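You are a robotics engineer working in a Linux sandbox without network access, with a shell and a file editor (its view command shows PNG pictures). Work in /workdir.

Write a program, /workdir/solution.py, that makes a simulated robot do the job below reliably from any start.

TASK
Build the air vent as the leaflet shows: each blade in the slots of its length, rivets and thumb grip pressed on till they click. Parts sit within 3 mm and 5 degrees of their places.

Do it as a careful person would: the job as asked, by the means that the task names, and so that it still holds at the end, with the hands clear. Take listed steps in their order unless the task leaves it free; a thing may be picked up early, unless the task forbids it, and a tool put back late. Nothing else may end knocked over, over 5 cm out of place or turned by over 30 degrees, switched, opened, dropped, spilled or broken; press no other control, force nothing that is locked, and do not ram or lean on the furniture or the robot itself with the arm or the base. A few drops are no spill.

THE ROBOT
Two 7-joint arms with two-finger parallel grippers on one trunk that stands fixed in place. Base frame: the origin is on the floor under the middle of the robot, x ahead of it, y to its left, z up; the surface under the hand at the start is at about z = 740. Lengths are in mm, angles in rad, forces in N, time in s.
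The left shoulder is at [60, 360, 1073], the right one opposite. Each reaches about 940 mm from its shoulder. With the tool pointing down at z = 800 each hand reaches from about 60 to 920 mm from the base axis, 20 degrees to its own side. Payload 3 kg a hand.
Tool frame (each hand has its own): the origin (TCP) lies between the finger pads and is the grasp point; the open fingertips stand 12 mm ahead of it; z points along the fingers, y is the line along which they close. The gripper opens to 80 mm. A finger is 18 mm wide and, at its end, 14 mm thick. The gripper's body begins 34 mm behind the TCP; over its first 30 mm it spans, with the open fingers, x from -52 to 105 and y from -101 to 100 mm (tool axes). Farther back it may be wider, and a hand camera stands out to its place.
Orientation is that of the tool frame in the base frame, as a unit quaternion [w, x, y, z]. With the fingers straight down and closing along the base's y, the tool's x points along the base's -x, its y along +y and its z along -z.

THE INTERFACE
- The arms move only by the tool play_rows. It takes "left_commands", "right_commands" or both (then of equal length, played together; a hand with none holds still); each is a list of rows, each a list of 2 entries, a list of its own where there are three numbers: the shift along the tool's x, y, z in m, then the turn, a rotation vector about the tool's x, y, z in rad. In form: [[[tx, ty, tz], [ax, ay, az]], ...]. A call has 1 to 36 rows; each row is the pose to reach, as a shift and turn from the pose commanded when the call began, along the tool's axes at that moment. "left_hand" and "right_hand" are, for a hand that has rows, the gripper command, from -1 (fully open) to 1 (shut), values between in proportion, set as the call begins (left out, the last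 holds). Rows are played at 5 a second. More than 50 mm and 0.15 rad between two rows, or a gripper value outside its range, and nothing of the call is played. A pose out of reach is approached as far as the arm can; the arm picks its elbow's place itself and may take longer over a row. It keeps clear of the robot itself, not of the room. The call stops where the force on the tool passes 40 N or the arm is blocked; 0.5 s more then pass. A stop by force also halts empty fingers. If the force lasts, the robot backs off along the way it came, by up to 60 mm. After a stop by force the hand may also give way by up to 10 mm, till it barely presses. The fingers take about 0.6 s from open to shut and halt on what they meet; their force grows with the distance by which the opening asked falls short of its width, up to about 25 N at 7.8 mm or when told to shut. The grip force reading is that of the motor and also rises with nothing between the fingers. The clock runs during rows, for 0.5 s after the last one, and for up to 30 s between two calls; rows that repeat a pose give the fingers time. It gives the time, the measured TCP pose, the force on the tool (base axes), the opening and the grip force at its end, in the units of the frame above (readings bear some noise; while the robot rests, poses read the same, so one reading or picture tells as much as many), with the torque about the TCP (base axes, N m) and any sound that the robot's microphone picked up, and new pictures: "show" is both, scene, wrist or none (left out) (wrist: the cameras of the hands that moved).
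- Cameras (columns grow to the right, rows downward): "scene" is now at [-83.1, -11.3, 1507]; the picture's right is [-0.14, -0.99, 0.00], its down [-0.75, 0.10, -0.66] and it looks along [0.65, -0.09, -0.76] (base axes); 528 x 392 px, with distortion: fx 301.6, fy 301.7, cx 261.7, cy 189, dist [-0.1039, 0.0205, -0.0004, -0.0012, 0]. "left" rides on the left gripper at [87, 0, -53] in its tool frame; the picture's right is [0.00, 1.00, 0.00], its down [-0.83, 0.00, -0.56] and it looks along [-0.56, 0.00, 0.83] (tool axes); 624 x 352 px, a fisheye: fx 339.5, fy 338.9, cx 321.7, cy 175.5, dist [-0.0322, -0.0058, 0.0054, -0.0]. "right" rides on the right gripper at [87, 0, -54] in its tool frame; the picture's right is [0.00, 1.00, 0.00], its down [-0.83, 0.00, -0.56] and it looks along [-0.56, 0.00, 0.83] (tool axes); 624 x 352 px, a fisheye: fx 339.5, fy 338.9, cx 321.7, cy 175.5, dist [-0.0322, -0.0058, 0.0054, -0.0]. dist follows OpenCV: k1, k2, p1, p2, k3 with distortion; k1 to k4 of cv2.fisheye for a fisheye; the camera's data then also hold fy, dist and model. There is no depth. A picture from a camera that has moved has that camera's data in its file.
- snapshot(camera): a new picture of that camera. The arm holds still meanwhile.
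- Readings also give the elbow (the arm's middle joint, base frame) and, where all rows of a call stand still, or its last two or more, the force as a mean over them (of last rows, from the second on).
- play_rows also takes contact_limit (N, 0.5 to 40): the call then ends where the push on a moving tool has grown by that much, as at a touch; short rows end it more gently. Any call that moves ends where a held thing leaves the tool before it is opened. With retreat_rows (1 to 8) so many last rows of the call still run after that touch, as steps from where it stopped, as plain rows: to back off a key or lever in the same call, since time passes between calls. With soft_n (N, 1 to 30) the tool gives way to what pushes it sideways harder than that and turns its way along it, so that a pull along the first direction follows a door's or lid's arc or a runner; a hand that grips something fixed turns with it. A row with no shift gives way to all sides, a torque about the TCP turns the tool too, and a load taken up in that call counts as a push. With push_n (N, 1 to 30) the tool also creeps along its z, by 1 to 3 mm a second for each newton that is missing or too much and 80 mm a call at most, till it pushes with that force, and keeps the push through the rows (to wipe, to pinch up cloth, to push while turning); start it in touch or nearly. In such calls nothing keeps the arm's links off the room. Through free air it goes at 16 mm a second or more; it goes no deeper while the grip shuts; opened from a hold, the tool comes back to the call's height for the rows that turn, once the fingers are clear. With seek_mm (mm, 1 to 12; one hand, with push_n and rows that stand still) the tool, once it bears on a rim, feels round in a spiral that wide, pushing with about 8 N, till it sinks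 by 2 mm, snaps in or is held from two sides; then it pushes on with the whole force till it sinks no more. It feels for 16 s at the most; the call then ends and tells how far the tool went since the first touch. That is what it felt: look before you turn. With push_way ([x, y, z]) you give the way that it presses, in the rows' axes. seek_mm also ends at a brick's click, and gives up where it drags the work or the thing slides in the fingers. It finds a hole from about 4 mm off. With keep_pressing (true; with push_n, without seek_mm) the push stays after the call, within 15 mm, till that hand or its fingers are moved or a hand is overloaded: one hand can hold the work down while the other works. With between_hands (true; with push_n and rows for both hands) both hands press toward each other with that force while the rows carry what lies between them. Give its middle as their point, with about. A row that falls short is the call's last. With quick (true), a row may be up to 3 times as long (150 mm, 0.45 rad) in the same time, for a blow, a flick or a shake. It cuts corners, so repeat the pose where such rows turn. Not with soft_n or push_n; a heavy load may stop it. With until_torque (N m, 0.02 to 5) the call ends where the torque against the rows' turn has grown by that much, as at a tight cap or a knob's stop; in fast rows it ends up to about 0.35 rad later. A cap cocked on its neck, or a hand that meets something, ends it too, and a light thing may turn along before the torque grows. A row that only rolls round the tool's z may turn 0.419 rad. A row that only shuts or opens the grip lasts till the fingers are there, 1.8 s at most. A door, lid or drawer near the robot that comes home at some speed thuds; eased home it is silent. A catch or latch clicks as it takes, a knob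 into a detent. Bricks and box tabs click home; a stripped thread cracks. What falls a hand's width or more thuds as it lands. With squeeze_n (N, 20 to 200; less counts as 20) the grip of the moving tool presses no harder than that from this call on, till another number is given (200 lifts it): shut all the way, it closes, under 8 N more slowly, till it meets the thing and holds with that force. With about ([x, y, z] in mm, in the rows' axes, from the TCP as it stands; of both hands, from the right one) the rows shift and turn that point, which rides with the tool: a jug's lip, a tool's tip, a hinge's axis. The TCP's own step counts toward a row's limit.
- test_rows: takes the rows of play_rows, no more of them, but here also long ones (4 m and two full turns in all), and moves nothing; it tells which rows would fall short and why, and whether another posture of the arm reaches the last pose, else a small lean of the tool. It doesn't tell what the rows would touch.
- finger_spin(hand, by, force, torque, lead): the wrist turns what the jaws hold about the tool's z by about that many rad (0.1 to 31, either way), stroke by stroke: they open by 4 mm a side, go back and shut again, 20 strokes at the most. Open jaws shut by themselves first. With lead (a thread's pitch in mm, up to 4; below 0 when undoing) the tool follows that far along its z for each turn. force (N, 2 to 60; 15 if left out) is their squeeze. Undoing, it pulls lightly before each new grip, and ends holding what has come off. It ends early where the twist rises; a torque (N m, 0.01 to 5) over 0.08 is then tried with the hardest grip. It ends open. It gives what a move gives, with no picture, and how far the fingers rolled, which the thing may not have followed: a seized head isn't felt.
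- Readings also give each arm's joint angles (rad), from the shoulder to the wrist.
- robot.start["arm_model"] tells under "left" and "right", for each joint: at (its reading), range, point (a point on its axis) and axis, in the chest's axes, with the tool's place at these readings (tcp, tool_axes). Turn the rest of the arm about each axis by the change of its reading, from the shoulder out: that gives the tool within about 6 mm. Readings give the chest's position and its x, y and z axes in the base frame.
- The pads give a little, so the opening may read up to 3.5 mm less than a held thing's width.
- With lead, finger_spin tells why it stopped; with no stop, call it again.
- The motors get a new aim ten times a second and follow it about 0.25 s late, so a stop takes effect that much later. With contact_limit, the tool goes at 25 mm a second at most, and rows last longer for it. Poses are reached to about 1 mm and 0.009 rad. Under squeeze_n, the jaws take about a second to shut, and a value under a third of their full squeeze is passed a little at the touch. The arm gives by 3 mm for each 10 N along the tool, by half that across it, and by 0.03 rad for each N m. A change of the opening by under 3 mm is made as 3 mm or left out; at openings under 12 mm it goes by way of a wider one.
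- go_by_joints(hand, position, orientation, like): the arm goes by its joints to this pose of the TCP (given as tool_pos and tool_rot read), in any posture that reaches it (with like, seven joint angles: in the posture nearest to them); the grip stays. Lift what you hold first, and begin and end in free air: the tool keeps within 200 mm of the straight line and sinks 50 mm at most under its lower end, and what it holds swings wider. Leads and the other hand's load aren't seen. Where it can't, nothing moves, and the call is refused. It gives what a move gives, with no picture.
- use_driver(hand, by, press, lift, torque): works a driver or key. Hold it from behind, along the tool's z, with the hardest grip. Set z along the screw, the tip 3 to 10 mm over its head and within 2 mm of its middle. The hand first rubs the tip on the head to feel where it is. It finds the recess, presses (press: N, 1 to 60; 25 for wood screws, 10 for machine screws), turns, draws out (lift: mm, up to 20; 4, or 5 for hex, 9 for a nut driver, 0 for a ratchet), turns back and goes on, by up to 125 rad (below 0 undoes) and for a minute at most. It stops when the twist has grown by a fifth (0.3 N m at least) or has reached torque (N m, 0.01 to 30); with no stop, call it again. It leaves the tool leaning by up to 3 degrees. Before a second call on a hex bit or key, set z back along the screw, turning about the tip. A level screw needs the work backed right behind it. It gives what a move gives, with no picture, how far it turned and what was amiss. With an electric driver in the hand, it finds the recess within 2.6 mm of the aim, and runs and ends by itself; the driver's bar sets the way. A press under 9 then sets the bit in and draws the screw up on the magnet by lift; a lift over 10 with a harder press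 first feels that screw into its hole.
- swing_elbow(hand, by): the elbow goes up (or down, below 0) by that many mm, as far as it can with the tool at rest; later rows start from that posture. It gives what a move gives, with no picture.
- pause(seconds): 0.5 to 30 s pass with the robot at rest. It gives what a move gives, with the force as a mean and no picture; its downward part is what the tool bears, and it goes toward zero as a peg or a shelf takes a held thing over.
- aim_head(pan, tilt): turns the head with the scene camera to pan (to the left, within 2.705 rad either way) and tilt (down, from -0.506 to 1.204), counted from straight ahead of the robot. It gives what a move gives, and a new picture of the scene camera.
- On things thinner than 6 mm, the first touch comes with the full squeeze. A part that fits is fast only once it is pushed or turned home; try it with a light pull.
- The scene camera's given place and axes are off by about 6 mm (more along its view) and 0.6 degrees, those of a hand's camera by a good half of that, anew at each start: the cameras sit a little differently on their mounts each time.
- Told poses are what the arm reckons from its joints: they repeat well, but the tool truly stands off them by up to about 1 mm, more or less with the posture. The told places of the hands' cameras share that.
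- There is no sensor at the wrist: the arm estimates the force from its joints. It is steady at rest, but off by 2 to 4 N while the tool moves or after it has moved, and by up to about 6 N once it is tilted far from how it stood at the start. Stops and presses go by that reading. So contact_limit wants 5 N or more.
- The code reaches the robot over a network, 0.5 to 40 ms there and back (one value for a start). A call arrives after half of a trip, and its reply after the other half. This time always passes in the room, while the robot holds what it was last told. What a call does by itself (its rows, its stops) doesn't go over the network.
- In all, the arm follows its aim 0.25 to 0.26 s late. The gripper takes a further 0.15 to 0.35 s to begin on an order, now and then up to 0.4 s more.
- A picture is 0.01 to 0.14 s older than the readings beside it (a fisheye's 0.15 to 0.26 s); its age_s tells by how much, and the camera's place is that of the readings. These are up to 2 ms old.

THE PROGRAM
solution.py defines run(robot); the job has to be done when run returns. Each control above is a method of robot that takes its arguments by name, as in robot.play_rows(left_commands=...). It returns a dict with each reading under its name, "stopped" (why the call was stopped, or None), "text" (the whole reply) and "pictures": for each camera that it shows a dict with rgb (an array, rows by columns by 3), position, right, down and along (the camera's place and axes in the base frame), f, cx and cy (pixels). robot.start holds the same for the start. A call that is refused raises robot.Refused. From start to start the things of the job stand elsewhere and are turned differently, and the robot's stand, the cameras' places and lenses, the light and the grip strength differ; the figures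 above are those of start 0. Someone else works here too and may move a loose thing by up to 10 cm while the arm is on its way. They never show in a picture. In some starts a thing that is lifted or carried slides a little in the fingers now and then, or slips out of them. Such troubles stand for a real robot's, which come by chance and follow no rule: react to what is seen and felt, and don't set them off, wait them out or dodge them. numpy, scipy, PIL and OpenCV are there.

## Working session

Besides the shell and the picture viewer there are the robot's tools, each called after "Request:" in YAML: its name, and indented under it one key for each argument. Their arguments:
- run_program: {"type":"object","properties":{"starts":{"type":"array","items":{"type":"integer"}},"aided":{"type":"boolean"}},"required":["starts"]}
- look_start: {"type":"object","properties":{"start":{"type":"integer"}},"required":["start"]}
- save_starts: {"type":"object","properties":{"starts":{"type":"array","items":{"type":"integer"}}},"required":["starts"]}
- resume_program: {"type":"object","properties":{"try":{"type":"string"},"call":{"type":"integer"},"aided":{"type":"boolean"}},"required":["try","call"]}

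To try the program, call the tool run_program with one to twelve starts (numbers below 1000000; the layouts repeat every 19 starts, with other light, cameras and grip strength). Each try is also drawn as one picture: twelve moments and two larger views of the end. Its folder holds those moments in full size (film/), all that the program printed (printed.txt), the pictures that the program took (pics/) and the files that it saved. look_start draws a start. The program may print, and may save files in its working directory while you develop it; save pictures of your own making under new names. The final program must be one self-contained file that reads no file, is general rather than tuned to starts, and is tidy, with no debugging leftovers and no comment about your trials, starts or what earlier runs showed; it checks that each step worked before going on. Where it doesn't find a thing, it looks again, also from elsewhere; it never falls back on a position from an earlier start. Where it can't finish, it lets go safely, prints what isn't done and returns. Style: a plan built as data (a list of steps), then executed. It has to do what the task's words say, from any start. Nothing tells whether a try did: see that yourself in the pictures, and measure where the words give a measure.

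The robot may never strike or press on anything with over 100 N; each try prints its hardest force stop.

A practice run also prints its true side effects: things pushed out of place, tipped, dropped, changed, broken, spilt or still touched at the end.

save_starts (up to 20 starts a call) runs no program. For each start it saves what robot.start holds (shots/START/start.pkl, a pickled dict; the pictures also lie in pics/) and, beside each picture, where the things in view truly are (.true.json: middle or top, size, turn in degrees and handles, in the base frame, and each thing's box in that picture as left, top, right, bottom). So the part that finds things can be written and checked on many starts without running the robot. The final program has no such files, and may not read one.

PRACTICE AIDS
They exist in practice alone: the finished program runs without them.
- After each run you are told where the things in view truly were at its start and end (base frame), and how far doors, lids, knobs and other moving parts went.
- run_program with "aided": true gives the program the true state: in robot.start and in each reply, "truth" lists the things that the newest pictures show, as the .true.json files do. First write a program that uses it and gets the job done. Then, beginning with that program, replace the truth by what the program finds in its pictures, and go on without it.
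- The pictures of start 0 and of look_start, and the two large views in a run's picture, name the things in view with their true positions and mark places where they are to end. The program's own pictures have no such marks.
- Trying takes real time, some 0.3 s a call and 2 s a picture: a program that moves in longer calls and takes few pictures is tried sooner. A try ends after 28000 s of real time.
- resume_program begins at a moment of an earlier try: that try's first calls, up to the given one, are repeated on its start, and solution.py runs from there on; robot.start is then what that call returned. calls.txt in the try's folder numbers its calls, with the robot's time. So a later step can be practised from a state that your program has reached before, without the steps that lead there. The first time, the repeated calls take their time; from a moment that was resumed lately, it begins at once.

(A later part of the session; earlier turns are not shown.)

```bash
cd /workdir && wc -l dev/src/* && cat dev/src/80_work* dev/src/90_plan*
```

```text
   173 dev/src/10_geometry.py
   118 dev/src/20_arm.py
   108 dev/src/30_shapes.py
   202 dev/src/35_kinds.py
   324 dev/src/40_sight.py
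   145 dev/src/50_hand.py
   127 dev/src/60_bench.py
   377 dev/src/65_eyes.py
   216 dev/src/70_ways.py
   352 dev/src/80_work.py
    43 dev/src/90_plan.py
  2185 total
# ---------------------------------------------------------------- building

TRIES = 8
TOLERANCE = 2.0
PROBES = ((0, 0), (0, 0), (1.3, 0), (-1.3, 0), (0, 1.3), (0, -1.3))


@dataclass(eq=False)
class Fitting:
    """Where a part goes: seat is its pose on the part of the fitting on, or else in the frame.

    It begins to enter lead above its seat, and may be let go drop above it.
    """
    name: str
    kind: Kind
    seat: np.ndarray
    lead: float
    drop: float = 1.0
    clicks: bool = False
    on: object = None

    @property
    def place(self):
        """The seat in the frame."""
        return self.on.place @ self.seat if self.on else self.seat


class Builder:
    """Takes the parts to their seats, one action at a time, by what is seen and felt."""

    def __init__(self, robot):
        self.bench = Bench(robot)
        self.eyes = Eyes(self.bench)
        self.built = {}

    # -- steps of the plan

    def survey(self):
        self.eyes.survey()

    def sort_blades(self):
        self.eyes.sort_blades()

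    def make_room(self, fittings):
        """Slides the frame a little if a hand could not get at every seat where it lies."""
        frame = self.bench.frame
        if not frame.sure:
            self.eyes.locate(frame)
        start = frame.pose
        tight = [fitting for fitting in fittings if not any(self.finals(fitting, margin=7).values())]
        if not tight:
            return
        others = Blocks.join(self.bench.lying(self.bench.family(frame)))
        moves = [move for move in itertools.product(spots(42, 14), spots(28, 14), spots(0.4, 0.2))
                 if np.hypot(*move[:2]) < 46]
        for x, y, yaw in sorted(moves, key=lambda move: np.hypot(*move[:2]) + 80 * abs(move[2])):
            frame.local = goal = shift(x, y) @ start @ turn(Z, yaw)
            if (frame.blocks.gap(others) > 6 and all(any(self.finals(one, margin=10).values()) for one in tight)
                    and all(any(self.finals(one, margin=7).values()) for one in fittings)):
                frame.local = start
                return self.slide(frame, goal)
        frame.local = start

    def build_in(self, fitting):
        """Works on till the part is in its seat."""
        for _ in range(14):
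            if fitting in self.built:
                return
            self.advance(fitting)
        if fitting not in self.built:
            raise Trouble(f'the {fitting.name} gets no nearer to its seat')

    def finish(self):
        """Lays down what a hand still holds, and takes the hands clear."""
        for hand in self.bench.hands:
            if hand.load:
                self.put_down(any_resting_place(self.bench, hand))
        for hand in self.bench.hands:
            self.bench.park(hand)

    # -- choosing the next action

    def finals(self, fitting, part=None, margin=5.0):
        """For each hand, the holds by which it could set such a part into the seat."""
        part = part or Thing(fitting.kind, np.eye(4))
        place = lifted(self.bench.frame.pose @ fitting.place, fitting.drop)
        return {hand: holds(self.bench, hand, part, place, fitting.kind.grasps, LETTING_GO, margin)
                for hand in self.bench.hands}

    def seating(self, hand, fitting):
        """The holds by which the hand can set its load into the seat as it has it now."""
        place = lifted(self.bench.frame.pose @ fitting.place, fitting.drop)
        return holds(self.bench, hand, hand.load, place, [present_grasp(hand)], LETTING_GO, 3.0)

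    def part_for(self, fitting):
        bench = self.bench
        parts = [thing for thing in bench.all(fitting.kind) if thing not in self.built.values()]
        if not parts:
            parts = [Thing(fitting.kind, shift(*bench.frame.pose[:2, 3]) @ fitting.kind.rests[0])]
            bench.things += parts
        return min(parts, key=lambda part: (part.base not in bench.hands, not part.sure,
                                            np.linalg.norm(part.pose[:3, 3] - bench.frame.pose[:3, 3])))

    def advance(self, fitting):
        """Does the one thing that brings the part nearer to its seat from where it is now."""
        bench, part = self.bench, self.part_for(fitting)
        if not bench.frame.sure:
            self.eyes.locate(bench.frame)
        if part.base in bench.hands:
            self.carry_on(part.base, fitting)
        elif part.base is bench.frame:
            self.settle(part, fitting)
        elif part.base and not part.base.sure:
            self.eyes.locate(part.base)
        elif not part.sure:
            self.eyes.locate(part)
        elif hold := best_pick(bench, part, self.finals(fitting, part)):
            self.pick(hold, part)
        elif pull := best_pull(bench, part):
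            self.drag(*pull, part)
        else:
            part.sure = False
            raise Trouble(f'there is no way to pick up the {part.kind.name}')

    def carry_on(self, hand, fitting):
        """Sets the hand's load in if it is held rightly for that; else hands it over or lays it down."""
        bench, part = self.bench, hand.load
        if not part.sure:
            return self.put_down(any_resting_place(bench, hand))
        if hold := cheapest(self.seating(hand, fitting)):
            return self.insert(hold, fitting)
        finals = self.finals(fitting, part)
        if meeting := meeting_place(bench, hand, handovers(part.kind, present_grasp(hand), finals[bench.other(hand)])):
            return self.hand_over(*meeting)
        self.put_down(resting_place(bench, hand, finals) or any_resting_place(bench, hand))

    def recover(self):
        """After a trouble: notes what has left the fingers, and lifts the hands off the things."""
        for hand in self.bench.hands:
            if hand.bound_for is not None:
                hand.setbacks.append(hand.bound_for)
            hand.wait(0.5)
            if hand.load and not hand.grips(hand.grasp.width):
                lost = hand.load
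                lost.put(shift(*lost.pose[:2, 3]) @ lost.kind.rests[0], None)
                lost.sure, hand.load = False, None
                print(f'The {lost.kind.name} has left the fingers.')
        for hand in self.bench.hands:
            if hand.blocks().at(hand.pose).gap(self.bench.obstacles()) < TRAVEL_GAP:
                hand.feel(lifted(hand.aim, 35), 15, 12)

    # -- the actions

    def come_down(self, hold, thing):
        """Comes down to a lying thing, after a last look at it."""
        hand, grasp = hold.hand, hold.grasp
        tool = inverse(thing.pose) @ hold.tool
        self.bench.approach(hand, hold.tool, hold.joints)
        if hand.opening < WIDE_OPEN - 5:
            hand.fingers(WIDE_OPEN)
        if not self.eyes.spot(thing, [self.eyes.look(hand)], [thing.pose], 4):
            for doubtful in (thing, thing.base or thing):
                doubtful.sure = False
            raise Trouble(f'the {thing.kind.name} is not where it was')
        goal = thing.pose @ tool
        hand.fingers(grasp.width + grasp.spare)
        thing.sure = False
        hand.creep(lifted(goal, 17), 14)
        hand.creep(goal, 5)

    def take(self, hold, thing):
        """Shuts the fingers on a lying thing."""
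        hand, grasp = hold.hand, hold.grasp
        self.come_down(hold, thing)
        hand.fingers(0)
        if not hand.grips(grasp.width):
            hand.fingers(grasp.width + grasp.spare)
            raise Trouble(f'the fingers did not close on the {thing.kind.name}')
        thing.sure = True

    def drag(self, hold, way, part):
        """Draws a part that cannot be picked up over the table, between the fingers or with their shut tips behind it."""
        hand, grasp = hold.hand, hold.grasp
        self.come_down(hold, part)
        hand.fingers(0)
        hand.feel(pose(way) @ hand.aim, 10, 8)
        part.put(pose(hand.pose[:3, 3] - hold.tool[:3, 3]) @ part.pose, None)
        if grasp.width:
            hand.fingers(grasp.width + grasp.spare)
        else:
            hand.move(pose(-3 * unit(way)) @ hand.aim, 15)
        hand.move(lifted(hand.aim, HOVER), 25)

    def pick(self, hold, part):
        hand = hold.hand
        self.take(hold, part)
        hand.load, hand.grasp, part.base, part.local = part, hold.grasp, hand, inverse(hold.grasp.tool)
        hand.move(lifted(hand.aim, HOVER), 25)

    def slide(self, frame, goal):
        """Moves the frame over the table."""
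        options = [hold for hand in self.bench.free_hands
                   for hold in holds(self.bench, hand, frame, frame.pose, frame.kind.grasps)
                   if holds(self.bench, hand, frame, goal, [hold.grasp])]
        if not options:
            raise Trouble('there is no way to take hold of the frame')
        hold = cheapest(options)
        self.bench.park(self.bench.other(hold.hand))
        self.take(hold, frame)
        frame.sure = False
        hold.hand.feel(lifted(goal @ hold.grasp.tool, 0.5), 10, 10)
        frame.local = levelled(hold.hand.pose @ inverse(hold.grasp.tool), goal)
        hold.hand.fingers(hold.grasp.width + hold.grasp.spare)
        hold.hand.move(lifted(hold.hand.aim, HOVER), 25)
        self.eyes.locate(frame)

    def hand_over(self, giving, taking):
        bench, giver, taker, part = self.bench, giving.hand, taking.hand, giving.hand.load
        bench.travel(giver, giving.tool, giving.joints)
        views = [self.eyes.look(taker)] if self.eyes.watcher(giver) else []
        place = self.eyes.gauge_load(giver, views) if views else part.pose
        if not meetings(part.kind, present_grasp(giver), taking.grasp):
            return
        before = place @ taking.tool @ shift(z=-HOVER)
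        bench.travel(taker, before, taker.arm.follow(before[None], taking.joints[None])[0][0])
        goal = self.eyes.gauge_load(giver, [*views, self.eyes.look(taker)]) @ taking.tool
        taker.fingers(taking.grasp.width + taking.grasp.spare)
        try:
            taker.creep(goal @ shift(z=-17), 14)
            taker.creep(goal, 5)
            taker.fingers(0)
            if not taker.grips(taking.grasp.width):
                raise Trouble(f'the {taker.side} hand did not close on the {part.kind.name}')
        except Trouble:
            taker.fingers(taking.grasp.width + taking.grasp.spare)
            taker.move(taker.aim @ shift(z=-HOVER), 20)
            raise
        giver.fingers(giver.grasp.width + giver.grasp.spare)
        taker.load, taker.grasp, part.base, part.local = part, taking.grasp, taker, inverse(taking.grasp.tool)
        giver.load = None
        giver.move(giver.aim @ shift(z=-HOVER), 20)
        taker.wait(0.5)
        taker.check_load()

    def put_down(self, hold):
        hand, part = hold.hand, hold.hand.load
        self.bench.approach(hand, hold.tool, hold.joints)
        if not hand.feel(lifted(hold.tool, 12), 10):
            hand.feel(lifted(hold.tool, -3))
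        hand.move(lifted(hand.pose, 0.7))
        rest = lifted(hold.tool, -CLEARANCE) @ part.local
        self.let_go(hand, None)
        part.local, part.sure = rest, False

    def let_go(self, hand, base):
        """Opens the fingers as far as there is room, moves them off whatever is nearest, and lifts the hand."""
        part, width = hand.load, hand.grasp.width
        others = self.bench.obstacles([part])
        opening = next((width + spare for spare in (8, 6, 4)
                        if finger_blocks(width + spare).at(lifted(hand.pose, 0.5)).gap(others) > 1), width + LETTING_GO)
        part.put(part.pose, base)
        hand.load = None
        hand.fingers(opening)
        sideways = np.array([shift(y=y) for y in (0, -0.3, 0.3, -0.6, 0.6)])
        fingers = finger_blocks(max(hand.opening, width)).at(lifted(hand.pose @ sideways, 2))
        hand.move(lifted(hand.aim @ sideways[fingers.gap(self.bench.obstacles(), 1.5).argmax()], 0.3))
        hand.move(lifted(hand.aim, HOVER), 25)
        hand.fingers(WIDE_OPEN)

    def insert(self, hold, fitting):
        bench, hand, part = self.bench, hold.hand, hold.hand.load
        anchor = self.built[fitting.on] if fitting.on else bench.frame
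        bench.approach(hand, hold.tool, hold.joints)
        watcher = self.eyes.watcher(hand)
        goal = None
        for _ in range(4):
            seat = self.eyes.gauge_seat(hand, watcher, anchor, first=goal is None) @ fitting.seat
            tools = [seat @ twin @ inverse(part.local) for twin in part.kind.twins]
            before, goal = goal, min(tools, key=lambda tool: apart(tool, hand.pose)[1])
            if not any(apart(option.tool, goal)[1] < 0.1 for option in self.seating(hand, fitting)):
                raise Trouble(f'the {part.kind.name} has shifted too far in the fingers')
            if before is None:
                hand.creep(lifted(goal, hand.pose[2, 3] - goal[2, 3]))
            hand.creep(lifted(goal, fitting.lead + 5))
            if before is not None and np.dot(apart(before, goal), (1, 60)) < 1.5:
                break
        self.lower(hand, goal, fitting)
        self.let_go(hand, bench.frame)
        part.clicked = fitting.clicks and hand.clicked
        self.settle(part, fitting, [self.eyes.look(one) for one in (hand, watcher) if one])

    def settle(self, part, fitting, views=()):
        """Checks a part that was let go in the frame, and presses it down while it stands proud or has not clicked."""
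        for tamps_left in (2, 1, 0):
            views = views or self.eyes.views_of(part.pose[:3, 3], 150 + part.kind.size, 2, pitch=0.1)
            misfit = self.eyes.misfit(part, fitting.place, views)
            if part.clicked or misfit <= TOLERANCE and not (fitting.clicks and tamps_left):
                part.local, self.built[fitting] = fitting.place, part
                for hand in self.bench.hands:
                    hand.setbacks.clear()
                return
            if not tamps_left or misfit == np.inf:
                break
            self.tamp(part, fitting)
            views = ()
        part.sure = misfit < np.inf
        part.put(part.pose, None)
        raise Trouble(f'the {fitting.name} is not in its seat')

    def lower(self, hand, goal, fitting):
        """Lowers the load into its seat, as far as the fingers let it, and presses it home if it has to click."""
        heights = np.arange(0, fitting.drop + 1, 0.25)
        fingers = finger_blocks(hand.grasp.width + LETTING_GO).at(np.array([lifted(goal, up) for up in heights]))
        lowest = heights[np.argmax(fingers.gap(self.bench.obstacles(), 1) > 0)]
        highest = lowest + (6.5 if fitting.clicks else 1.5)
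        hand.clicked = False
        for x, y in PROBES if fitting.clicks else PROBES[:2]:
            if x or y:
                hand.move(lifted(hand.aim, goal[2, 3] + fitting.lead + 2 - hand.aim[2, 3]), 15)
                hand.move(shift(x, y, fitting.lead + 2) @ goal)
            hand.feel(shift(x, y, lowest - 2.5) @ goal, 3)
            if hand.pose[2, 3] - goal[2, 3] <= highest:
                break
        if hand.pose[2, 3] - goal[2, 3] > highest and not fitting.clicks:
            hand.push(8, seek_mm=2.5)
        height = hand.pose[2, 3] - goal[2, 3]
        if height > highest:
            hand.load.sure = not hand.setbacks
            raise Trouble(f'the {fitting.name} met something {height:.0f} mm above its seat')
        if fitting.clicks:
            hand.press()

    def tamp(self, part, fitting):
        """Presses a part down with the shut fingertips."""
        top = shift(z=part.kind.blocks.corners()[..., 2].max())
        touches = pinches([top], 0, 0, 0)
        hold = cheapest([hold for hand in self.bench.free_hands
                         for hold in holds(self.bench, hand, part, part.pose, touches)])
        if not hold:
            raise Trouble(f'there is no way to press on the {fitting.name}')
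        hand = hold.hand
        self.bench.approach(hand, hold.tool, hold.joints)
        hand.fingers(0)
        hand.creep(lifted(hold.tool, 8), 14)
        hand.clicked = False
        hand.feel(lifted(hold.tool, -fitting.lead), 3)
        if fitting.clicks:
            hand.press()
        hand.move(lifted(hold.tool, HOVER), 25)
        part.clicked = fitting.clicks and hand.clicked


# ---------------------------------------------------------------- the plan

def leaflet_order():
    """The fittings in the leaflet's order: blades from the longest down, rails, rivets, thumb grip."""
    blades = {row: Fitting(kind.name, kind, shift(0, row, -2), lead=12) for row, kind in BLADES.items()}
    rails = [Fitting(f'{name} keeper rail', RAIL, on_side_bar(side, 0, 4.5), lead=6, drop=4.75)
             for name, side in (('first', -1), ('second', 1))]
    rivets = [Fitting(f'rivet at the {end} end of the {rail.name}', RIVET, shift(x, 0, 9.5), lead=14, clicks=True, on=rail)
              for rail in rails for end, x in (('wide', 75.5), ('narrow', -75.5))]
    grip = Fitting('thumb grip', GRIP, shift(z=11), lead=7, clicks=True, on=blades[0])
    return [*blades.values(), *rails, *rivets, grip]


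FITTINGS = leaflet_order()
PLAN = [('look over the table', Builder.survey, ()),
        ('tell the blades apart', Builder.sort_blades, ()),
        ('give the frame room', Builder.make_room, (FITTINGS,)),
        *((f'put in the {fitting.name}', Builder.build_in, (fitting,)) for fitting in FITTINGS)]


def carry_out(builder, action, arguments):
    """Tries a step till it works; tells whether it did."""
    for attempt in range(TRIES):
        try:
            if attempt:
                builder.recover()
            action(builder, *arguments)
            return True
        except Trouble as trouble:
            print(f'Trouble: {trouble}.')
    return False


def run(robot):
    builder = Builder(robot)
    for done, (title, action, arguments) in enumerate(PLAN):
        if not carry_out(builder, action, arguments):
            print('Not done:', '; '.join(step[0] for step in PLAN[done:]))
            carry_out(builder, Builder.recover, ())
            break
        print(f'Done: {title}.')
    if not carry_out(builder, Builder.finish, ()):
        print('Not done: take the hands clear')
```

```bash
cd /workdir && cat dev/src/70_ways*
```

```text
# ---------------------------------------------------------------- choosing grasps

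LETTING_GO = 2.4
CLEARANCE = 1.5
PULL = 45.0
HANDOVER_COST, PUT_DOWN_COST = 3.0, 9.0


@dataclass(eq=False)
class Hold:
    """A way for a hand to have a thing at some place; joints is the arm's posture on the way there."""
    cost: float
    hand: Hand
    grasp: Grasp
    tool: np.ndarray
    joints: np.ndarray


def cheapest(options):
    return min(options, key=lambda option: option.cost, default=None)


def present_grasp(hand):
    return replace(hand.grasp, tool=inverse(hand.load.local), cost=0.0)


def holds(bench, hand, thing, place, grasps, spare=None, margin=5.0):
    """The ways in which the hand can come down to have the thing at that place by one of the grasps."""
    return reaches(bench, hand, thing, [(grasp, place @ twin @ grasp.tool) for grasp in grasps
                                        for twin in thing.kind.twins], spare, margin)


def reaches(bench, hand, thing, pairs, spare=None, margin=5.0):
    """Holds for those pairs of grasp and tool pose that the hand can come down to."""
    pairs = [(grasp, tool) for grasp, tool in pairs if tool[2, 2] < -0.6 and abs(tool[2, 1]) < 0.45]
    obstacles = bench.obstacles([thing])
    pairs = [(grasp, tool) for grasp, tool in pairs
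             if finger_blocks(grasp.width + (grasp.spare if spare is None else spare)).at(tool).gap(obstacles, 1) > 0]
    if not pairs:
        return []
    tools = np.array([tool for _, tool in pairs])
    low, room = hand.arm.solve(tools)
    high, reached = hand.arm.follow(lifted(tools, HOVER), low)
    room = np.minimum(room, hand.arm.room(high))
    gaps = np.minimum(*(Blocks.join([HAND_BODY.at(lifted(tools, up)), hand.arm.links(joints)]).gap(obstacles)
                        for up, joints in ((0, low), (HOVER, high))))
    costs = 3 * np.maximum(0.35 - room, 0) + 0.06 * np.maximum(20 - gaps, 0) + 3 * np.abs(tools[:, 2, 1])
    costs += hand.strain(high)
    return [Hold(grasp.cost + costs[k], hand, grasp, tool, high[k])
            for k, (grasp, tool) in enumerate(pairs) if reached[k] and room[k] > 0.06 and gaps[k] > margin]


@functools.lru_cache(maxsize=2000)
def meetings(kind, given, taken):
    """Costs and tool poses, in the thing's frame, by which a second hand can take it while the first still has it."""
    def sweep(tools, blocks):
        return Blocks.join([blocks.at(tools @ shift(z=-back)) for back in (0, 8, 20, HOVER)])

    tools = np.array([twin @ taken.tool for twin in kind.twins])
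    fingers = [Blocks.join([finger_blocks(grasp.width), finger_blocks(grasp.width + grasp.spare)])
               for grasp in (given, taken)]
    gaps = []
    for first, second in itertools.product((fingers[0], HAND_BODY), (fingers[1], HAND_BODY)):
        gap = np.minimum(sweep(tools, second).gap(first.at(given.tool)), second.at(tools).gap(sweep(given.tool, first)))
        gaps.append(gap / (6.0 if HAND_BODY in (first, second) else 1.5))
    gaps = np.min(gaps, axis=0)
    skew = np.abs(tools[:, :3, 1] @ given.tool[:3, 1])
    return [(2 / gap + 0.3 * (1 - parallel), tool) for gap, parallel, tool in zip(gaps, skew, tools) if gap > 1]


def handovers(kind, given, finals):
    """Costs, grasps and tool poses for taking a thing from the other hand, so that one of the final holds follows."""
    best = {hold.grasp: hold.cost for hold in sorted(finals, key=lambda hold: -hold.cost)}
    return sorted(((HANDOVER_COST + best[grasp] + cost, grasp, tool) for grasp in best
                   for cost, tool in meetings(kind, given, grasp)), key=lambda option: option[0])


def best_pick(bench, thing, finals):
    """The hold to pick the thing up by: best one that fits its seat, else one to hand it over or move it by."""
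    picks = [hold for hand in bench.free_hands for hold in holds(bench, hand, thing, thing.pose, thing.kind.grasps)]
    for pick in picks:
        pick.cost += min((hold.cost for hold in finals[pick.hand] if hold.grasp is pick.grasp), default=PUT_DOWN_COST)
    if picks and cheapest(picks).cost > HANDOVER_COST + 1:
        for pick in picks:
            if pick.cost > PUT_DOWN_COST:
                onward = handovers(thing.kind, pick.grasp, finals[bench.other(pick.hand)])
                pick.cost += min(onward[0][0] - PUT_DOWN_COST, -0.5) if onward else 0
    return cheapest(picks)


def hooks(thing, side):
    """Grasps and tool poses that set the shut fingertips on the table just beyond the thing, along the x of side."""
    pairs = []
    for yaw, tilt, offset in itertools.product(np.arange(4) * np.pi / 2, STEEP_TILTS, (0, -6, 6)):
        tool = tool_pose((0, offset, 0), yaw, tilt)
        tool = lifted(tool, 2 - finger_blocks(0).at(tool).corners()[..., 2].min())
        tools = side @ np.array([shift(x) for x in np.arange(0, thing.kind.size + 40, 1.5)]) @ tool
        touching = np.nonzero(finger_blocks(0).at(tools).gap(thing.blocks, 4) < 3.5)[0]
        if len(touching) and touching[-1] + 1 < len(tools):
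            cost = abs(tilt) + abs(np.sin(yaw)) / 2 + abs(offset) / 10
            pairs.append((Grasp(np.eye(4), 0, 0, cost), tools[touching[-1] + 1]))
    return pairs


def tongs(thing):
    """Grasps and tool poses that catch the thing askew or near its edge, which is good enough to draw it along."""
    pairs = []
    for grasp, twin in itertools.product(thing.kind.grasps, thing.kind.twins):
        tool = thing.pose @ twin @ grasp.tool
        if tool[2, 2] < -0.6 and abs(tool[2, 1]) < 0.1 and finger_blocks(0).at(tool).corners()[..., 2].min() > TABLE + 1:
            for skew, offset in itertools.product((0, -0.2, 0.2, -0.4, 0.4), (0, -7, 7)):
                loose = replace(grasp, spare=grasp.spare + 20 * abs(skew), cost=grasp.cost / 2 + abs(skew) + abs(offset) / 10)
                place = tool[:3, 3] + offset * np.cross(tool[:3, 1], Z)
                pairs.append((loose, pose(place) @ turn(Z, skew) @ pose(axes=tool[:3, :3])))
    return pairs


def best_pull(bench, thing):
    """A hold on the thing or behind it, and the way by which the fingers can draw it into the open from there."""
    place, others = thing.pose, Blocks.join(bench.lying([thing]))
    level = heading(min(place[:3, :3].T, key=lambda axis: abs(axis[2])))
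    sides = []
    for yaw in np.linspace(0, 2 * np.pi, 16 if thing.kind.size < 30 else 4, endpoint=False):
        side = flat(*place[:2, 3], TABLE, level + yaw)
        stages = np.array([pose(-share * PULL * side[:3, 0]) for share in (0.1, 0.4, 0.7, 1)])
        gaps = thing.blocks.at(stages).gap(others, 100)
        if gaps.min() > min(3, thing.blocks.gap(others) - 1):
            sides.append((np.linalg.norm((stages[-1] @ place)[:2, 3] - (480, 0)) - gaps[-1], side, stages))
    catches = [hold for hand in bench.free_hands for hold in reaches(bench, hand, thing, tongs(thing))]
    for _, side, stages in sorted(sides, key=lambda option: option[0]):
        options = catches + [hold for hand in bench.free_hands for hold in reaches(bench, hand, thing, hooks(thing, side))]
        options = [hold for hold in options
                   if finger_blocks(hold.grasp.width).at(stages @ hold.tool).gap(others, 2).min() > 1]
        for hold in sorted(options, key=lambda option: option.cost)[:12]:
            if reaches(bench, hold.hand, thing, [(hold.grasp, stages[-1] @ hold.tool)]):
                return hold, stages[-1][:3, 3]
    return None


def free_spots(bench, span):
    """Places before the robot, up to span to either side, the roomiest first; each with its gap to the nearest thing."""
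    places = np.array([shift(x, y, TABLE + 8) for x in range(360, 661, 50) for y in range(-span, span + 1, 50)])
    inside = np.all((places[:, :2, 3] > bench.ends[0] + 110) & (places[:, :2, 3] < bench.ends[1] - 110), axis=1)
    room = Blocks.of(((0, 0, 0), (0, 0, 0))).at(places).gap(Blocks.join(bench.lying()), 130)
    order = np.argsort(np.linalg.norm(places[:, :2, 3] - (480, 0), axis=1) / 8 - room)
    return [(places[k, :2, 3], room[k]) for k in order if inside[k]]


def meeting_place(bench, giver, options):
    """Where to hand the giver's load over, low over free table: the giver's hold, and the taker's on the load."""
    taker, given, obstacles = bench.other(giver), inverse(giver.load.local), bench.obstacles()
    hands = (giver, taker, taker, giver)
    ways = list(itertools.product(free_spots(bench, 250)[:10], (0, -0.45, 0.45, -0.9, 0.9)))
    best = (np.inf, None)
    for rank, ((_, grasp, taken), height) in enumerate(itertools.product(options[:6], (805, 835, 870, 920))):
        if best[0] < 1 + 0.3 * rank:
            break
        across = unit(taken[:3, 2] - given[:3, 2])
        up = unit(np.cross(across, np.cross(-given[:3, 2] - taken[:3, 2] + 0.05 * given[:3, 0], across)))
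        between_hands = pose(given[:3, 3], np.array([np.cross(across, up), across, up]).T)
        places = np.array([flat(*spot, height, yaw + np.pi * (giver.side == 'right')) for (spot, _), yaw in ways])
        places = places @ inverse(between_hands)
        tools = [places @ given, places @ taken, places @ taken @ shift(z=-HOVER), places @ given @ shift(z=-HOVER)]
        blocks = (giver.blocks(), hand_blocks(grasp.width + grasp.spare), hand_blocks(WIDE_OPEN), hand_blocks(40))
        gaps = np.min([body.at(tool).gap(obstacles) for body, tool in zip(blocks, tools)], axis=0)
        if gaps.max() < TRAVEL_GAP + 2:
            continue
        (giving, _), (taking, _) = solved = giver.arm.solve(tools[0]), taker.arm.solve(tools[1])
        backed = taker.arm.follow(tools[2], taking), giver.arm.follow(tools[3], giving)
        room = np.min([*(room for _, room in solved),
                       *(hand.arm.room(joints) * reached for hand, (joints, reached) in zip(hands[2:], backed))], axis=0)
        links = [hand.arm.links(joints) for hand, (joints, _) in zip(hands, (*solved, *backed))]
        gaps = np.min([gaps, *(link.gap(obstacles) for link in links), links[1].gap(HAND_BODY.at(tools[0])),
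                       links[0].gap(Blocks.join([links[1], HAND_BODY.at(tools[1])]))], axis=0)
        costs = np.array([0.2 * abs(yaw) + 1 - free / 130 for (_, free), yaw in ways]) + 0.1 * rank
        costs += 3 * np.maximum(0.4 - room, 0) + giver.strain(giving) + taker.strain(taking)
        costs[(gaps < TRAVEL_GAP + 2) | (room < 0.12)] = np.inf
        k = costs.argmin()
        if costs[k] < best[0]:
            best = costs[k], (Hold(0, giver, giver.grasp, tools[0][k], giving[k]),
                              Hold(0, taker, grasp, taken, backed[0][0][k]))
    return best[1]


def resting_place(bench, hand, finals):
    """A hold by which the hand can lay its load down so that it can be taken up in a better way."""
    load, grasp = hand.load, present_grasp(hand)
    held, best = load.local, None
    hand.load = None
    for spot, _ in free_spots(bench, 350)[:8]:
        for rest, yaw in itertools.product(load.kind.rests, np.arange(8) * np.pi / 4):
            load.put(flat(*spot, 0, yaw) @ rest, None)
            if load.blocks.gap(Blocks.join(bench.lying([load]))) < 25:
                continue
            hold = cheapest(holds(bench, hand, load, lifted(load.pose, CLEARANCE), [grasp]))
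            pick = hold and best_pick(bench, load, finals)
            if pick and pick.cost + hold.cost < (best.cost if best else PUT_DOWN_COST):
                best = Hold(pick.cost + hold.cost, hand, grasp, hold.tool, hold.joints)
        if best:
            break
    hand.load, load.local, load.base = load, held, hand
    return best


def any_resting_place(bench, hand):
    """A hold by which the hand can set its load on free table as it hangs in the fingers."""
    for spot, _ in free_spots(bench, 350):
        for yaw in (0, np.pi / 2, -np.pi / 2):
            tool = tool_pose((*spot, 0), yaw)
            tool = lifted(tool, TABLE + CLEARANCE - hand.blocks().at(tool).corners()[..., 2].min())
            if hold := cheapest(holds(bench, hand, hand.load, tool @ hand.load.local, [present_grasp(hand)])):
                if hand.load.kind.blocks.at(tool @ hand.load.local).gap(Blocks.join(bench.lying())) > 10:
                    return hold
    raise Trouble(f'there is no room to lay the {hand.load.kind.name} down')
```

```bash
cd /workdir && cat dev/src/65_eyes*
```

```text
# ---------------------------------------------------------------- finding and measuring things

LOOSE = ((RAIL, 2), (GRIP, 1), (RIVET, 4))
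IN_FINGERS = (1.5, 0.15, 0.7, 0.003, 0.7, 0.003)
ARM_ERROR = (1, 1, 1, 0.003, 0.003, 0.003)
IN_SEAT = (0.5, 0.3, 0.2, 0.01, 0.002, 0.004)
SEEN = 0.45


def levelled(place, like):
    """place, but as high and as level as the pose like."""
    spin = place[:3, :3] @ like[:3, :3].T
    return flat(*place[:2, 3], like[2, 3], heading(spin[:, 0])) @ pose(axes=like[:3, :3])


class Eyes:
    """Looks through the hands' cameras and keeps the bench's things where they are seen."""

    def __init__(self, bench):
        self.bench = bench

    # -- taking views

    def look(self, hand):
        other = self.bench.other(hand)
        return hand.look([hand_blocks(other.opening).at(other.pose), other.links()])

    def viewpoints(self, hand, points, distance, pitch=-0.3, unlike=(), along=None, holder=None):
        """Costs, poses and postures from which the hand's camera sees the points, the best first.

        unlike lists views to differ from, along is a line to look along either way, and holder is a hand that is
        to come down with its load meanwhile.
        """
        bench, other = self.bench, self.bench.other(hand)
        ways = np.array(list(itertools.product(np.arange(16) * np.pi / 8, (-0.55, -0.3, 0, 0.25, 0.5), (1, 1.25, 1.6))))
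        tools = np.array([viewing_pose(points.mean(axis=0), distance * far, yaw, tilt) for yaw, tilt, far in ways])
        joints, room = hand.arm.solve(tools)
        cameras = tools @ CAMERA_MOUNT
        cost = (np.abs(ways[:, 1] - pitch) + 2 * (ways[:, 2] - 1) + 0.08 * np.abs(joints - hand.joints).sum(axis=1)
                + 2 * np.maximum(0.3 - room, 0) + hand.strain(joints) / 2)
        for view in unlike:
            cost += 1.5 * np.maximum(tools[:, :3, 1] @ view.tool.pose[:3, 1], 0)
        if along is not None:
            cost += 3 * (1 - np.abs(cameras[:, :3, 2] @ along))
        swept = [holder.body().at(shift(z=-HOVER)).grown(3)] if holder else []
        screens = Blocks.join([*(thing.blocks for thing in bench.all(LEAFLET)), HAND_BODY.at(other.pose), other.links(),
                               *([HAND_BODY.at(lifted(holder.pose, -HOVER / 2))] if holder else [])])
        options = []
        for k in np.nonzero((room > 0.05) & (bench.gaps(hand, joints, tools, swept) > TRAVEL_GAP + 2))[0]:
            hidden = screens.hide(cameras[k, :3, 3], points).mean()
            if hidden < 0.5:
                options.append((cost[k] + 4 * hidden, tools[k], joints[k]))
        return sorted(options, key=lambda option: option[0])

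    def post(self, hands, points, distance, **wishes):
        """Sends the best placed of the hands to where it sees the points, and gives that hand."""
        options = [(*option, hand) for hand in hands for option in self.viewpoints(hand, points, distance, **wishes)[:4]]
        for _, tool, joints, hand in sorted(options, key=lambda option: option[0]):
            if self.bench.route(hand, tool, joints):
                self.bench.travel(hand, tool, joints)
                if hand.opening < WIDE_OPEN - 5:
                    hand.fingers(WIDE_OPEN)
                return hand
        return None

    def views_of(self, target, distance, count, hands=None, pitch=-0.3):
        """Views of a place from different sides."""
        hands = hands or self.bench.free_hands
        nearest = min(hands, key=lambda hand: np.linalg.norm(hand.arm.shoulder - target))
        if np.linalg.norm(self.bench.other(nearest).pose[:3, 3] - target) < 350:
            self.bench.park(self.bench.other(nearest))
        points, views = target + 12 * np.array([X + Z, Z - X, Y + Z, Z - Y]), []
        for _ in range(count):
            hand = (self.post([nearest], points, distance, pitch=pitch, unlike=views)
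                    or self.post(hands, points, 1.5 * distance, pitch=pitch, unlike=views))
            if not hand:
                raise Trouble('there is no place to look from')
            views.append(self.look(hand))
        return views

    def watcher(self, holder):
        """Posts the other hand where it sees the holder's load from the side; gives it, if there is such a place."""
        load = holder.load
        points = carry(lifted(load.pose, -HOVER / 2), load.kind.outline.points[::len(load.kind.outline.points) // 25])
        return self.post([self.bench.other(holder)], points, 160 + 0.6 * load.kind.size, pitch=0.25,
                         along=holder.pose[:3, 1], holder=holder)

    def overview(self):
        """Views of the whole table."""
        views = []
        for hand in self.bench.free_hands:
            self.bench.park(self.bench.other(hand))
            for x, y, z, pitch in ((470, 0.8, 1080, 0.05), (450, 0.8, 1060, -0.4), (520, 0.15, 1060, -0.3)):
                try:
                    self.bench.travel(hand, tool_pose((x, y * hand.arm.shoulder[1], z), 0, pitch))
                except Trouble:
                    continue
                views.append(self.look(hand))
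        return views

    # -- fitting things to views

    def sightings(self, thing, chain, views):
        bench = self.bench
        others = [*bench.lying([thing]), *(hand.load.blocks for hand in bench.hands if hand.load not in (None, thing))]
        screens = [Blocks.join(others)] if others else []
        return [Sighting(view, thing.kind.outline, chain, thing.kind.blocks, [view.screens, *screens]) for view in views]

    def refine(self, thing, views, reach):
        """Fits a lying thing to the views, within reach of where it is thought to be; gives its sightings."""
        swing = min(1.4 * reach / thing.kind.size, 0.6)
        guess = Guess(thing.pose, (reach, reach, 0.25, 0.001, 0.001, swing))
        sightings = self.sightings(thing, (guess,), views)
        nearest = min(np.linalg.norm(view.camera[:3, 3] - guess.pose[:3, 3]) for view in views)
        step = max(reach / 8, nearest / 260)
        scan(sightings, guess, spots(reach, step), spots(reach, step), [0], [0], [0], spots(swing, step / thing.kind.size))
        fit(sightings, [guess])
        if thing.kind.slender:
            fit_ends(sightings, guess, 5 * reach)
        thing.put(levelled(guess.pose, guess.prior), thing.base)
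        return sightings

    def spot(self, thing, views, places, reach):
        """Puts the thing at whichever of the places the views bear out best; tells whether they do."""
        before, results = thing.pose, []
        for place in places:
            thing.put(place, thing.base)
            sightings = self.refine(thing, views, reach)
            results.append((merit(sightings), support(sightings), thing.pose))
        _, share, place = max(results, key=lambda result: result[0])
        thing.put(place if share > SEEN else before, thing.base)
        return share > SEEN

    def plan(self, views, leave=(), middle=None, reach=0, cell=2.5):
        """A plan of the table, or of a part of it, with the known things covered."""
        bench = self.bench
        low, high = bench.ends
        if middle is not None:
            low, high = np.maximum(low, middle[:2] - reach), np.minimum(high, middle[:2] + reach)
        screens = [*(thing.blocks.grown(6) for thing in bench.all(LEAFLET)),
                   *(hand.load.blocks for hand in bench.hands if hand.load)]
        plan = Plan(views, low, high, cell, Blocks.join(screens) if screens else None)
        for blocks in bench.lying(leave):
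            plan.cover(blocks.grown(4))
        return plan

    def groove(self, grip, place, view):
        """What the view shows of the underside of the thumb grip at that place: above 0 a groove, below 0 none."""
        points = carry(place, np.stack(np.meshgrid(spots(10, 1), spots(5.5, 0.25), [-8], indexing='ij'), axis=-1)[:, :, 0])
        eye, screens = view.camera[:3, 3], Blocks.join([view.screens, *self.bench.lying([grip])])
        if unit(place[:3, 3] - eye) @ place[:3, 2] < 0.35 or screens.hide(eye, points[::5, ::4].reshape(-1, 3)).any():
            return 0.0
        shades = view.sample(view.smooth, view.pixels(points))[..., 0].mean(axis=0)
        banks = np.minimum(np.maximum.accumulate(shades), np.maximum.accumulate(shades[::-1])[::-1])
        return min((banks - shades).max() / shades.mean(), 0.25) - 0.06

    def find_groove(self, grip, views):
        """Tells the thumb grip's underside from its top, with more views if need be."""
        for looks_left in (2, 1, 0):
            below, above = (sum(self.groove(grip, grip.pose @ side, view) for view in views)
                            for side in (np.eye(4), UPSIDE_DOWN))
            if abs(below - above) > 0.1 or not looks_left:
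                break
            hand = self.post(self.bench.free_hands, grip.blocks.corners()[0], 150, pitch=0.1, along=grip.pose[:3, 2],
                             unlike=views[-1:] if looks_left < 2 else ())
            views = [*views, self.look(hand)] if hand else views
        if above > below:
            grip.put(grip.pose @ UPSIDE_DOWN, None)
            self.refine(grip, views, 2)

    def inspect(self, thing):
        """Looks closely where the thing is thought to be, for any way that it may lie; tells whether it is there."""
        kind, middle = thing.kind, thing.pose[:3, 3]
        views = self.views_of(middle, 140 + kind.size, 3 if kind is GRIP else 2, pitch=0 if kind is GRIP else -0.3)
        plan = self.plan(views, self.bench.family(thing), middle, kind.size + 45, 1.0 if kind.size < 30 else 2.5)
        finds = [plan.find(kind, rest) for rest in kind.rests]
        places = [place for score, place in finds if score > max(0.25, max(score for score, _ in finds) - 0.25)]
        if kind not in (FRAME, RACK, RAIL, RIVET):
            places += [pose(place[:3, 3]) @ HALF_TURN @ pose(axes=place[:3, :3]) for place in places]
        before = thing.pose
        thing.sure = self.spot(thing, views, [before, *places], 3 + kind.size / 20)
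        if thing.sure and apart(before, thing.pose)[0] > 5:
            thing.put(thing.pose, None)
        if thing.sure and kind is GRIP:
            self.find_groove(thing, views)
        for other in self.bench.things:
            if other is not thing and other.base is None and other.kind is not LEAFLET and other.blocks.gap(thing.blocks) < 30:
                self.spot(other, views, [other.pose], 6)
        return thing.sure

    def locate(self, thing):
        """Finds a lying thing: where it was, else round about, else anywhere on the table."""
        before, base = thing.pose, thing.base
        if self.inspect(thing):
            return
        for reach in (130 + thing.kind.size, 2000):
            views = self.overview() if reach > 1000 else self.views_of(before[:3, 3], 330, 2)
            doubtful = [other for other in self.bench.all(thing.kind) if not other.sure]
            plan = self.plan(views, [*self.bench.family(thing), *doubtful], before[:3, 3], reach)
            for _ in range(3):
                score, place = max((plan.find(thing.kind, rest) for rest in thing.kind.rests), key=lambda find: find[0])
                if score < 0.3:
                    break
                thing.put(place, None)
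                if self.inspect(thing):
                    return
                thing.put(before, base)
                plan.cover(thing.kind.blocks.at(place).grown(8))
        raise Trouble(f'the {thing.kind.name} is nowhere to be seen')

    def fit_load(self, holder, tool, views):
        """A guess at how the holder's load lies in its fingers, with its sightings; tool is the guess at the hand."""
        load, size = holder.load, holder.load.kind.size
        local = Guess(inverse(holder.grasp.tool), np.divide(IN_FINGERS, (1, 1, 1, 1, size, 1)))
        sightings = self.sightings(load, (tool, local), views)
        if any(view.chain[1] is not holder.mount for view in views):
            search(sightings, local, spots(8, 1.1), [0], spots(9, 1.1), [0], spots(min(0.6, 18 / size), 1.2 / size), [0])
            if load.kind.slender:
                fit_ends(sightings, local, 25)
            holder.grasp = replace(holder.grasp, tool=inverse(local.prior))
        return local, sightings

    @staticmethod
    def note_load(load, local, sightings):
        load.sure = support(sightings) > SEEN
        if not load.sure:
            raise Trouble(f'the {load.kind.name} does not show in the fingers as it should')
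        load.local = local.pose

    def fit_frame(self, views):
        """A guess at the frame, with its sightings."""
        frame = self.bench.frame
        frame.sure = self.spot(frame, views, [frame.pose], 3)
        if not frame.sure:
            raise Trouble('the frame is not where it was')
        guess = Guess(frame.pose, (3, 3, 1, 0.003, 0.003, 0.03))
        sightings = self.sightings(frame, (guess,), views)
        fit(sightings, [guess, *(view.tool for view in views[1:])], (2.5, 1.5))
        return guess, sightings

    def gauge_load(self, holder, views):
        """The pose of the holder's load, as the other hand sees it in its views."""
        tool = Guess(holder.pose, ARM_ERROR)
        local, sightings = self.fit_load(holder, tool, views)
        fit(sightings, [local, tool])
        self.note_load(holder.load, local, sightings)
        return tool.pose @ local.pose

    def gauge_seat(self, holder, watcher, anchor, first):
        """Gives the pose of the anchor, which is the frame or a part in it, and measures the holder's load.

        The load has to show the first time; later it may be lost against a background of its own colour.
        """
        views = [self.look(hand) for hand in (holder, watcher) if hand]
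        frame, sightings = self.fit_frame(views)
        local, held = self.fit_load(holder, views[0].tool, views)
        chain = (frame,)
        if anchor.base:
            chain += (Guess(anchor.local), Guess(np.eye(4), IN_SEAT))
            sightings += self.sightings(anchor, chain, views)
        fit(sightings + held, [*chain, local, *(view.tool for view in views[1:])])
        if first or support(held) > SEEN:
            self.note_load(holder.load, local, held)
        return placed(chain)

    def misfit(self, part, seat, views):
        """How far a part that was let go is from its seat in the frame; it is put where it is seen."""
        frame, _ = self.fit_frame(views)
        lever = max(part.kind.size, 50)
        offset = Guess(np.eye(4), (0.4, 0.4, 0.5, 0.02, 0.4 / lever, 0.005))
        seen = self.sightings(part, (frame, Guess(seat), offset), views)
        search(seen, offset, spots(0.5, 0.5), spots(0.5, 0.5), np.arange(0, 10, 0.7), [0], spots(6, 1) / lever, [0])
        if support(seen) < SEEN:
            return np.inf
        part.local = seat @ offset.pose
        corners = part.kind.blocks.corners().reshape(-1, 3)
        return np.linalg.norm(carry(offset.pose, corners) - corners, axis=1).max()

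    # -- getting to know the table

    def chart_room(self, views):
        """Finds the walls and the leaflets."""
        bench = self.bench
        low, high = Plan(views, (160, -1100), (1300, 900), 5).table_ends()
        bench.room, bench.ends = walls(*(high - 8)), (low + 6, high - 10)
        plan = Plan(views, *bench.ends, 4)
        bench.things = [thing for thing in bench.things if thing.kind is not LEAFLET]
        foot, before = Blocks.of(((4, -208, 0), (24, 208, 0))), Blocks.of(((-14, -228, 0), (6, 228, 0)))
        for _ in range(2):
            score, place = plan.match('pale', foot, before, spots(0.25, 0.02))
            if score > 0.6:
                guess = Guess(place @ LEAFLET.rests[0], (FREE, FREE, 1, FIRM, FIRM, FREE))
                sightings = [Sighting(view, LEAFLET.outline, (guess,), screens=[view.screens]) for view in views]
                scan(sightings, guess, spots(8, 1.5), spots(24, 2), [0], [0], [0], spots(0.02, 0.01))
                fit(sightings, [guess], (5, 3, 2))
                bench.things.append(Thing(LEAFLET, guess.pose))
                plan.cover(LEAFLET.blocks.at(guess.pose).grown(10))

    def chart(self, plan, wanted):
        """Adds the best finds of the plan till there are so many things of each kind."""
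        for kind, count in wanted:
            while len(self.bench.all(kind)) < count:
                score, place = plan.find(kind, kind.rests[0])
                if score < 0.4:
                    break
                self.bench.things.append(Thing(kind, place))
                plan.cover(kind.blocks.at(place).grown(40 if kind is RACK else 8))

    def calibrate(self, hand, views):
        """Finds how the camera truly sits, from the hand's open fingers and, if that is known, the frame."""
        fingers = finger_outline(hand.opening)
        offset, told = Guess(np.eye(4), (FREE,) * 6), Guess(hand.told_mount)
        hand.mount.pose = told.pose
        scan([Sighting(view, fingers.at(inverse(told.pose)), (view.tool, told, offset)) for view in views[:2]], offset,
             spots(7, 0.6), spots(7, 0.6), spots(13, 1.0), [0], [0], [0])
        hand.mount.pose = told.pose @ inverse(offset.pose)
        sightings, free = [Sighting(view, fingers, (view.tool,)) for view in views], [hand.mount]
        for frame in self.bench.all(FRAME):
            self.refine(frame, views, 9)
            guess = Guess(frame.pose, (FREE, FREE, 0.3, FIRM, FIRM, FREE))
            sightings += self.sightings(frame, (guess,), views)
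            free += [guess, *(view.tool for view in views)]
        fit(sightings, free, (5, 3.5, 2.5, 1.5, 1.5))
        return support(sightings)

    def survey(self):
        """Calibrates the cameras and charts the room and the things."""
        bench = self.bench
        bench.things, bench.clutter = [thing for thing in bench.things if thing.kind is LEAFLET], []
        views = self.overview()
        for hand in bench.hands:
            self.calibrate(hand, [view for view in views if view.chain[1] is hand.mount])
        self.chart_room(views)
        self.chart(self.plan(views, cell=4), ((FRAME, 1), (RACK, 1), (STAND, 1)))
        if not bench.all(FRAME):
            raise Trouble('the frame is nowhere to be seen')
        for hand in bench.hands[::-1]:
            bench.park(bench.other(hand))
            if self.calibrate(hand, self.views_of(bench.frame.pose[:3, 3], 240, 3, [hand])) < 0.6:
                raise Trouble(f'the {hand.side} camera\'s pictures do not fit the frame')
        bench.frame.sure = True
        self.chart_room(views)
        bench.things = [thing for thing in bench.things if thing.kind in (LEAFLET, FRAME)]
        plan = self.plan(views)
        self.chart(plan, ((RACK, 1), (STAND, 1)))
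        bench.clutter = plan.clutter()
        for blocks in bench.clutter:
            plan.cover(blocks.grown(5))
        self.chart(plan, LOOSE)
        if not bench.all(RACK):
            raise Trouble('the blade rack is nowhere to be seen')

    def sort_blades(self):
        """Tells the blades in the rack apart by where their ends show."""
        (rack,), kinds = self.bench.all(RACK), list(BLADES.values())
        self.bench.things = [thing for thing in self.bench.things if thing.kind not in kinds]
        blades = [Thing(kinds[-1], shift(0, row, 18), rack, sure=True) for row in RACK_ROWS]
        self.bench.things += blades
        views = self.views_of(rack.pose[:3, 3], 220, 4)
        rack.sure = self.spot(rack, views, [rack.pose], 7)
        if not rack.sure:
            self.locate(rack)
            raise Trouble('the blade rack was not where it had been')
        scores = np.zeros((len(blades), len(kinds)))
        for (i, blade), (k, kind) in itertools.product(enumerate(blades), enumerate(kinds)):
            ends = kind.outline.only((np.abs(kind.outline.points[:, 0]) > kind.size - 11.5))
            guess = Guess(blade.local, (3, 1, 1, FIRM, FIRM, FIRM))
            sightings = [Sighting(seen.view, ends, (Guess(rack.pose), guess), kind.blocks, seen.screens)
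                         for seen in self.sightings(blade, (), views)]
            scores[i, k] = scan(sightings, guess, spots(2, 0.5), spots(0.8, 0.4), [0], [0], [0], [0])
        for i, k in zip(*linear_sum_assignment(-scores)):
            blades[i].kind = kinds[k]
        self.scores = scores
        if sum(kinds[row.argmax()] is blade.kind for row, blade in zip(scores, blades)) < len(blades) - 1:
            raise Trouble('the blades\' lengths do not show clearly')
```

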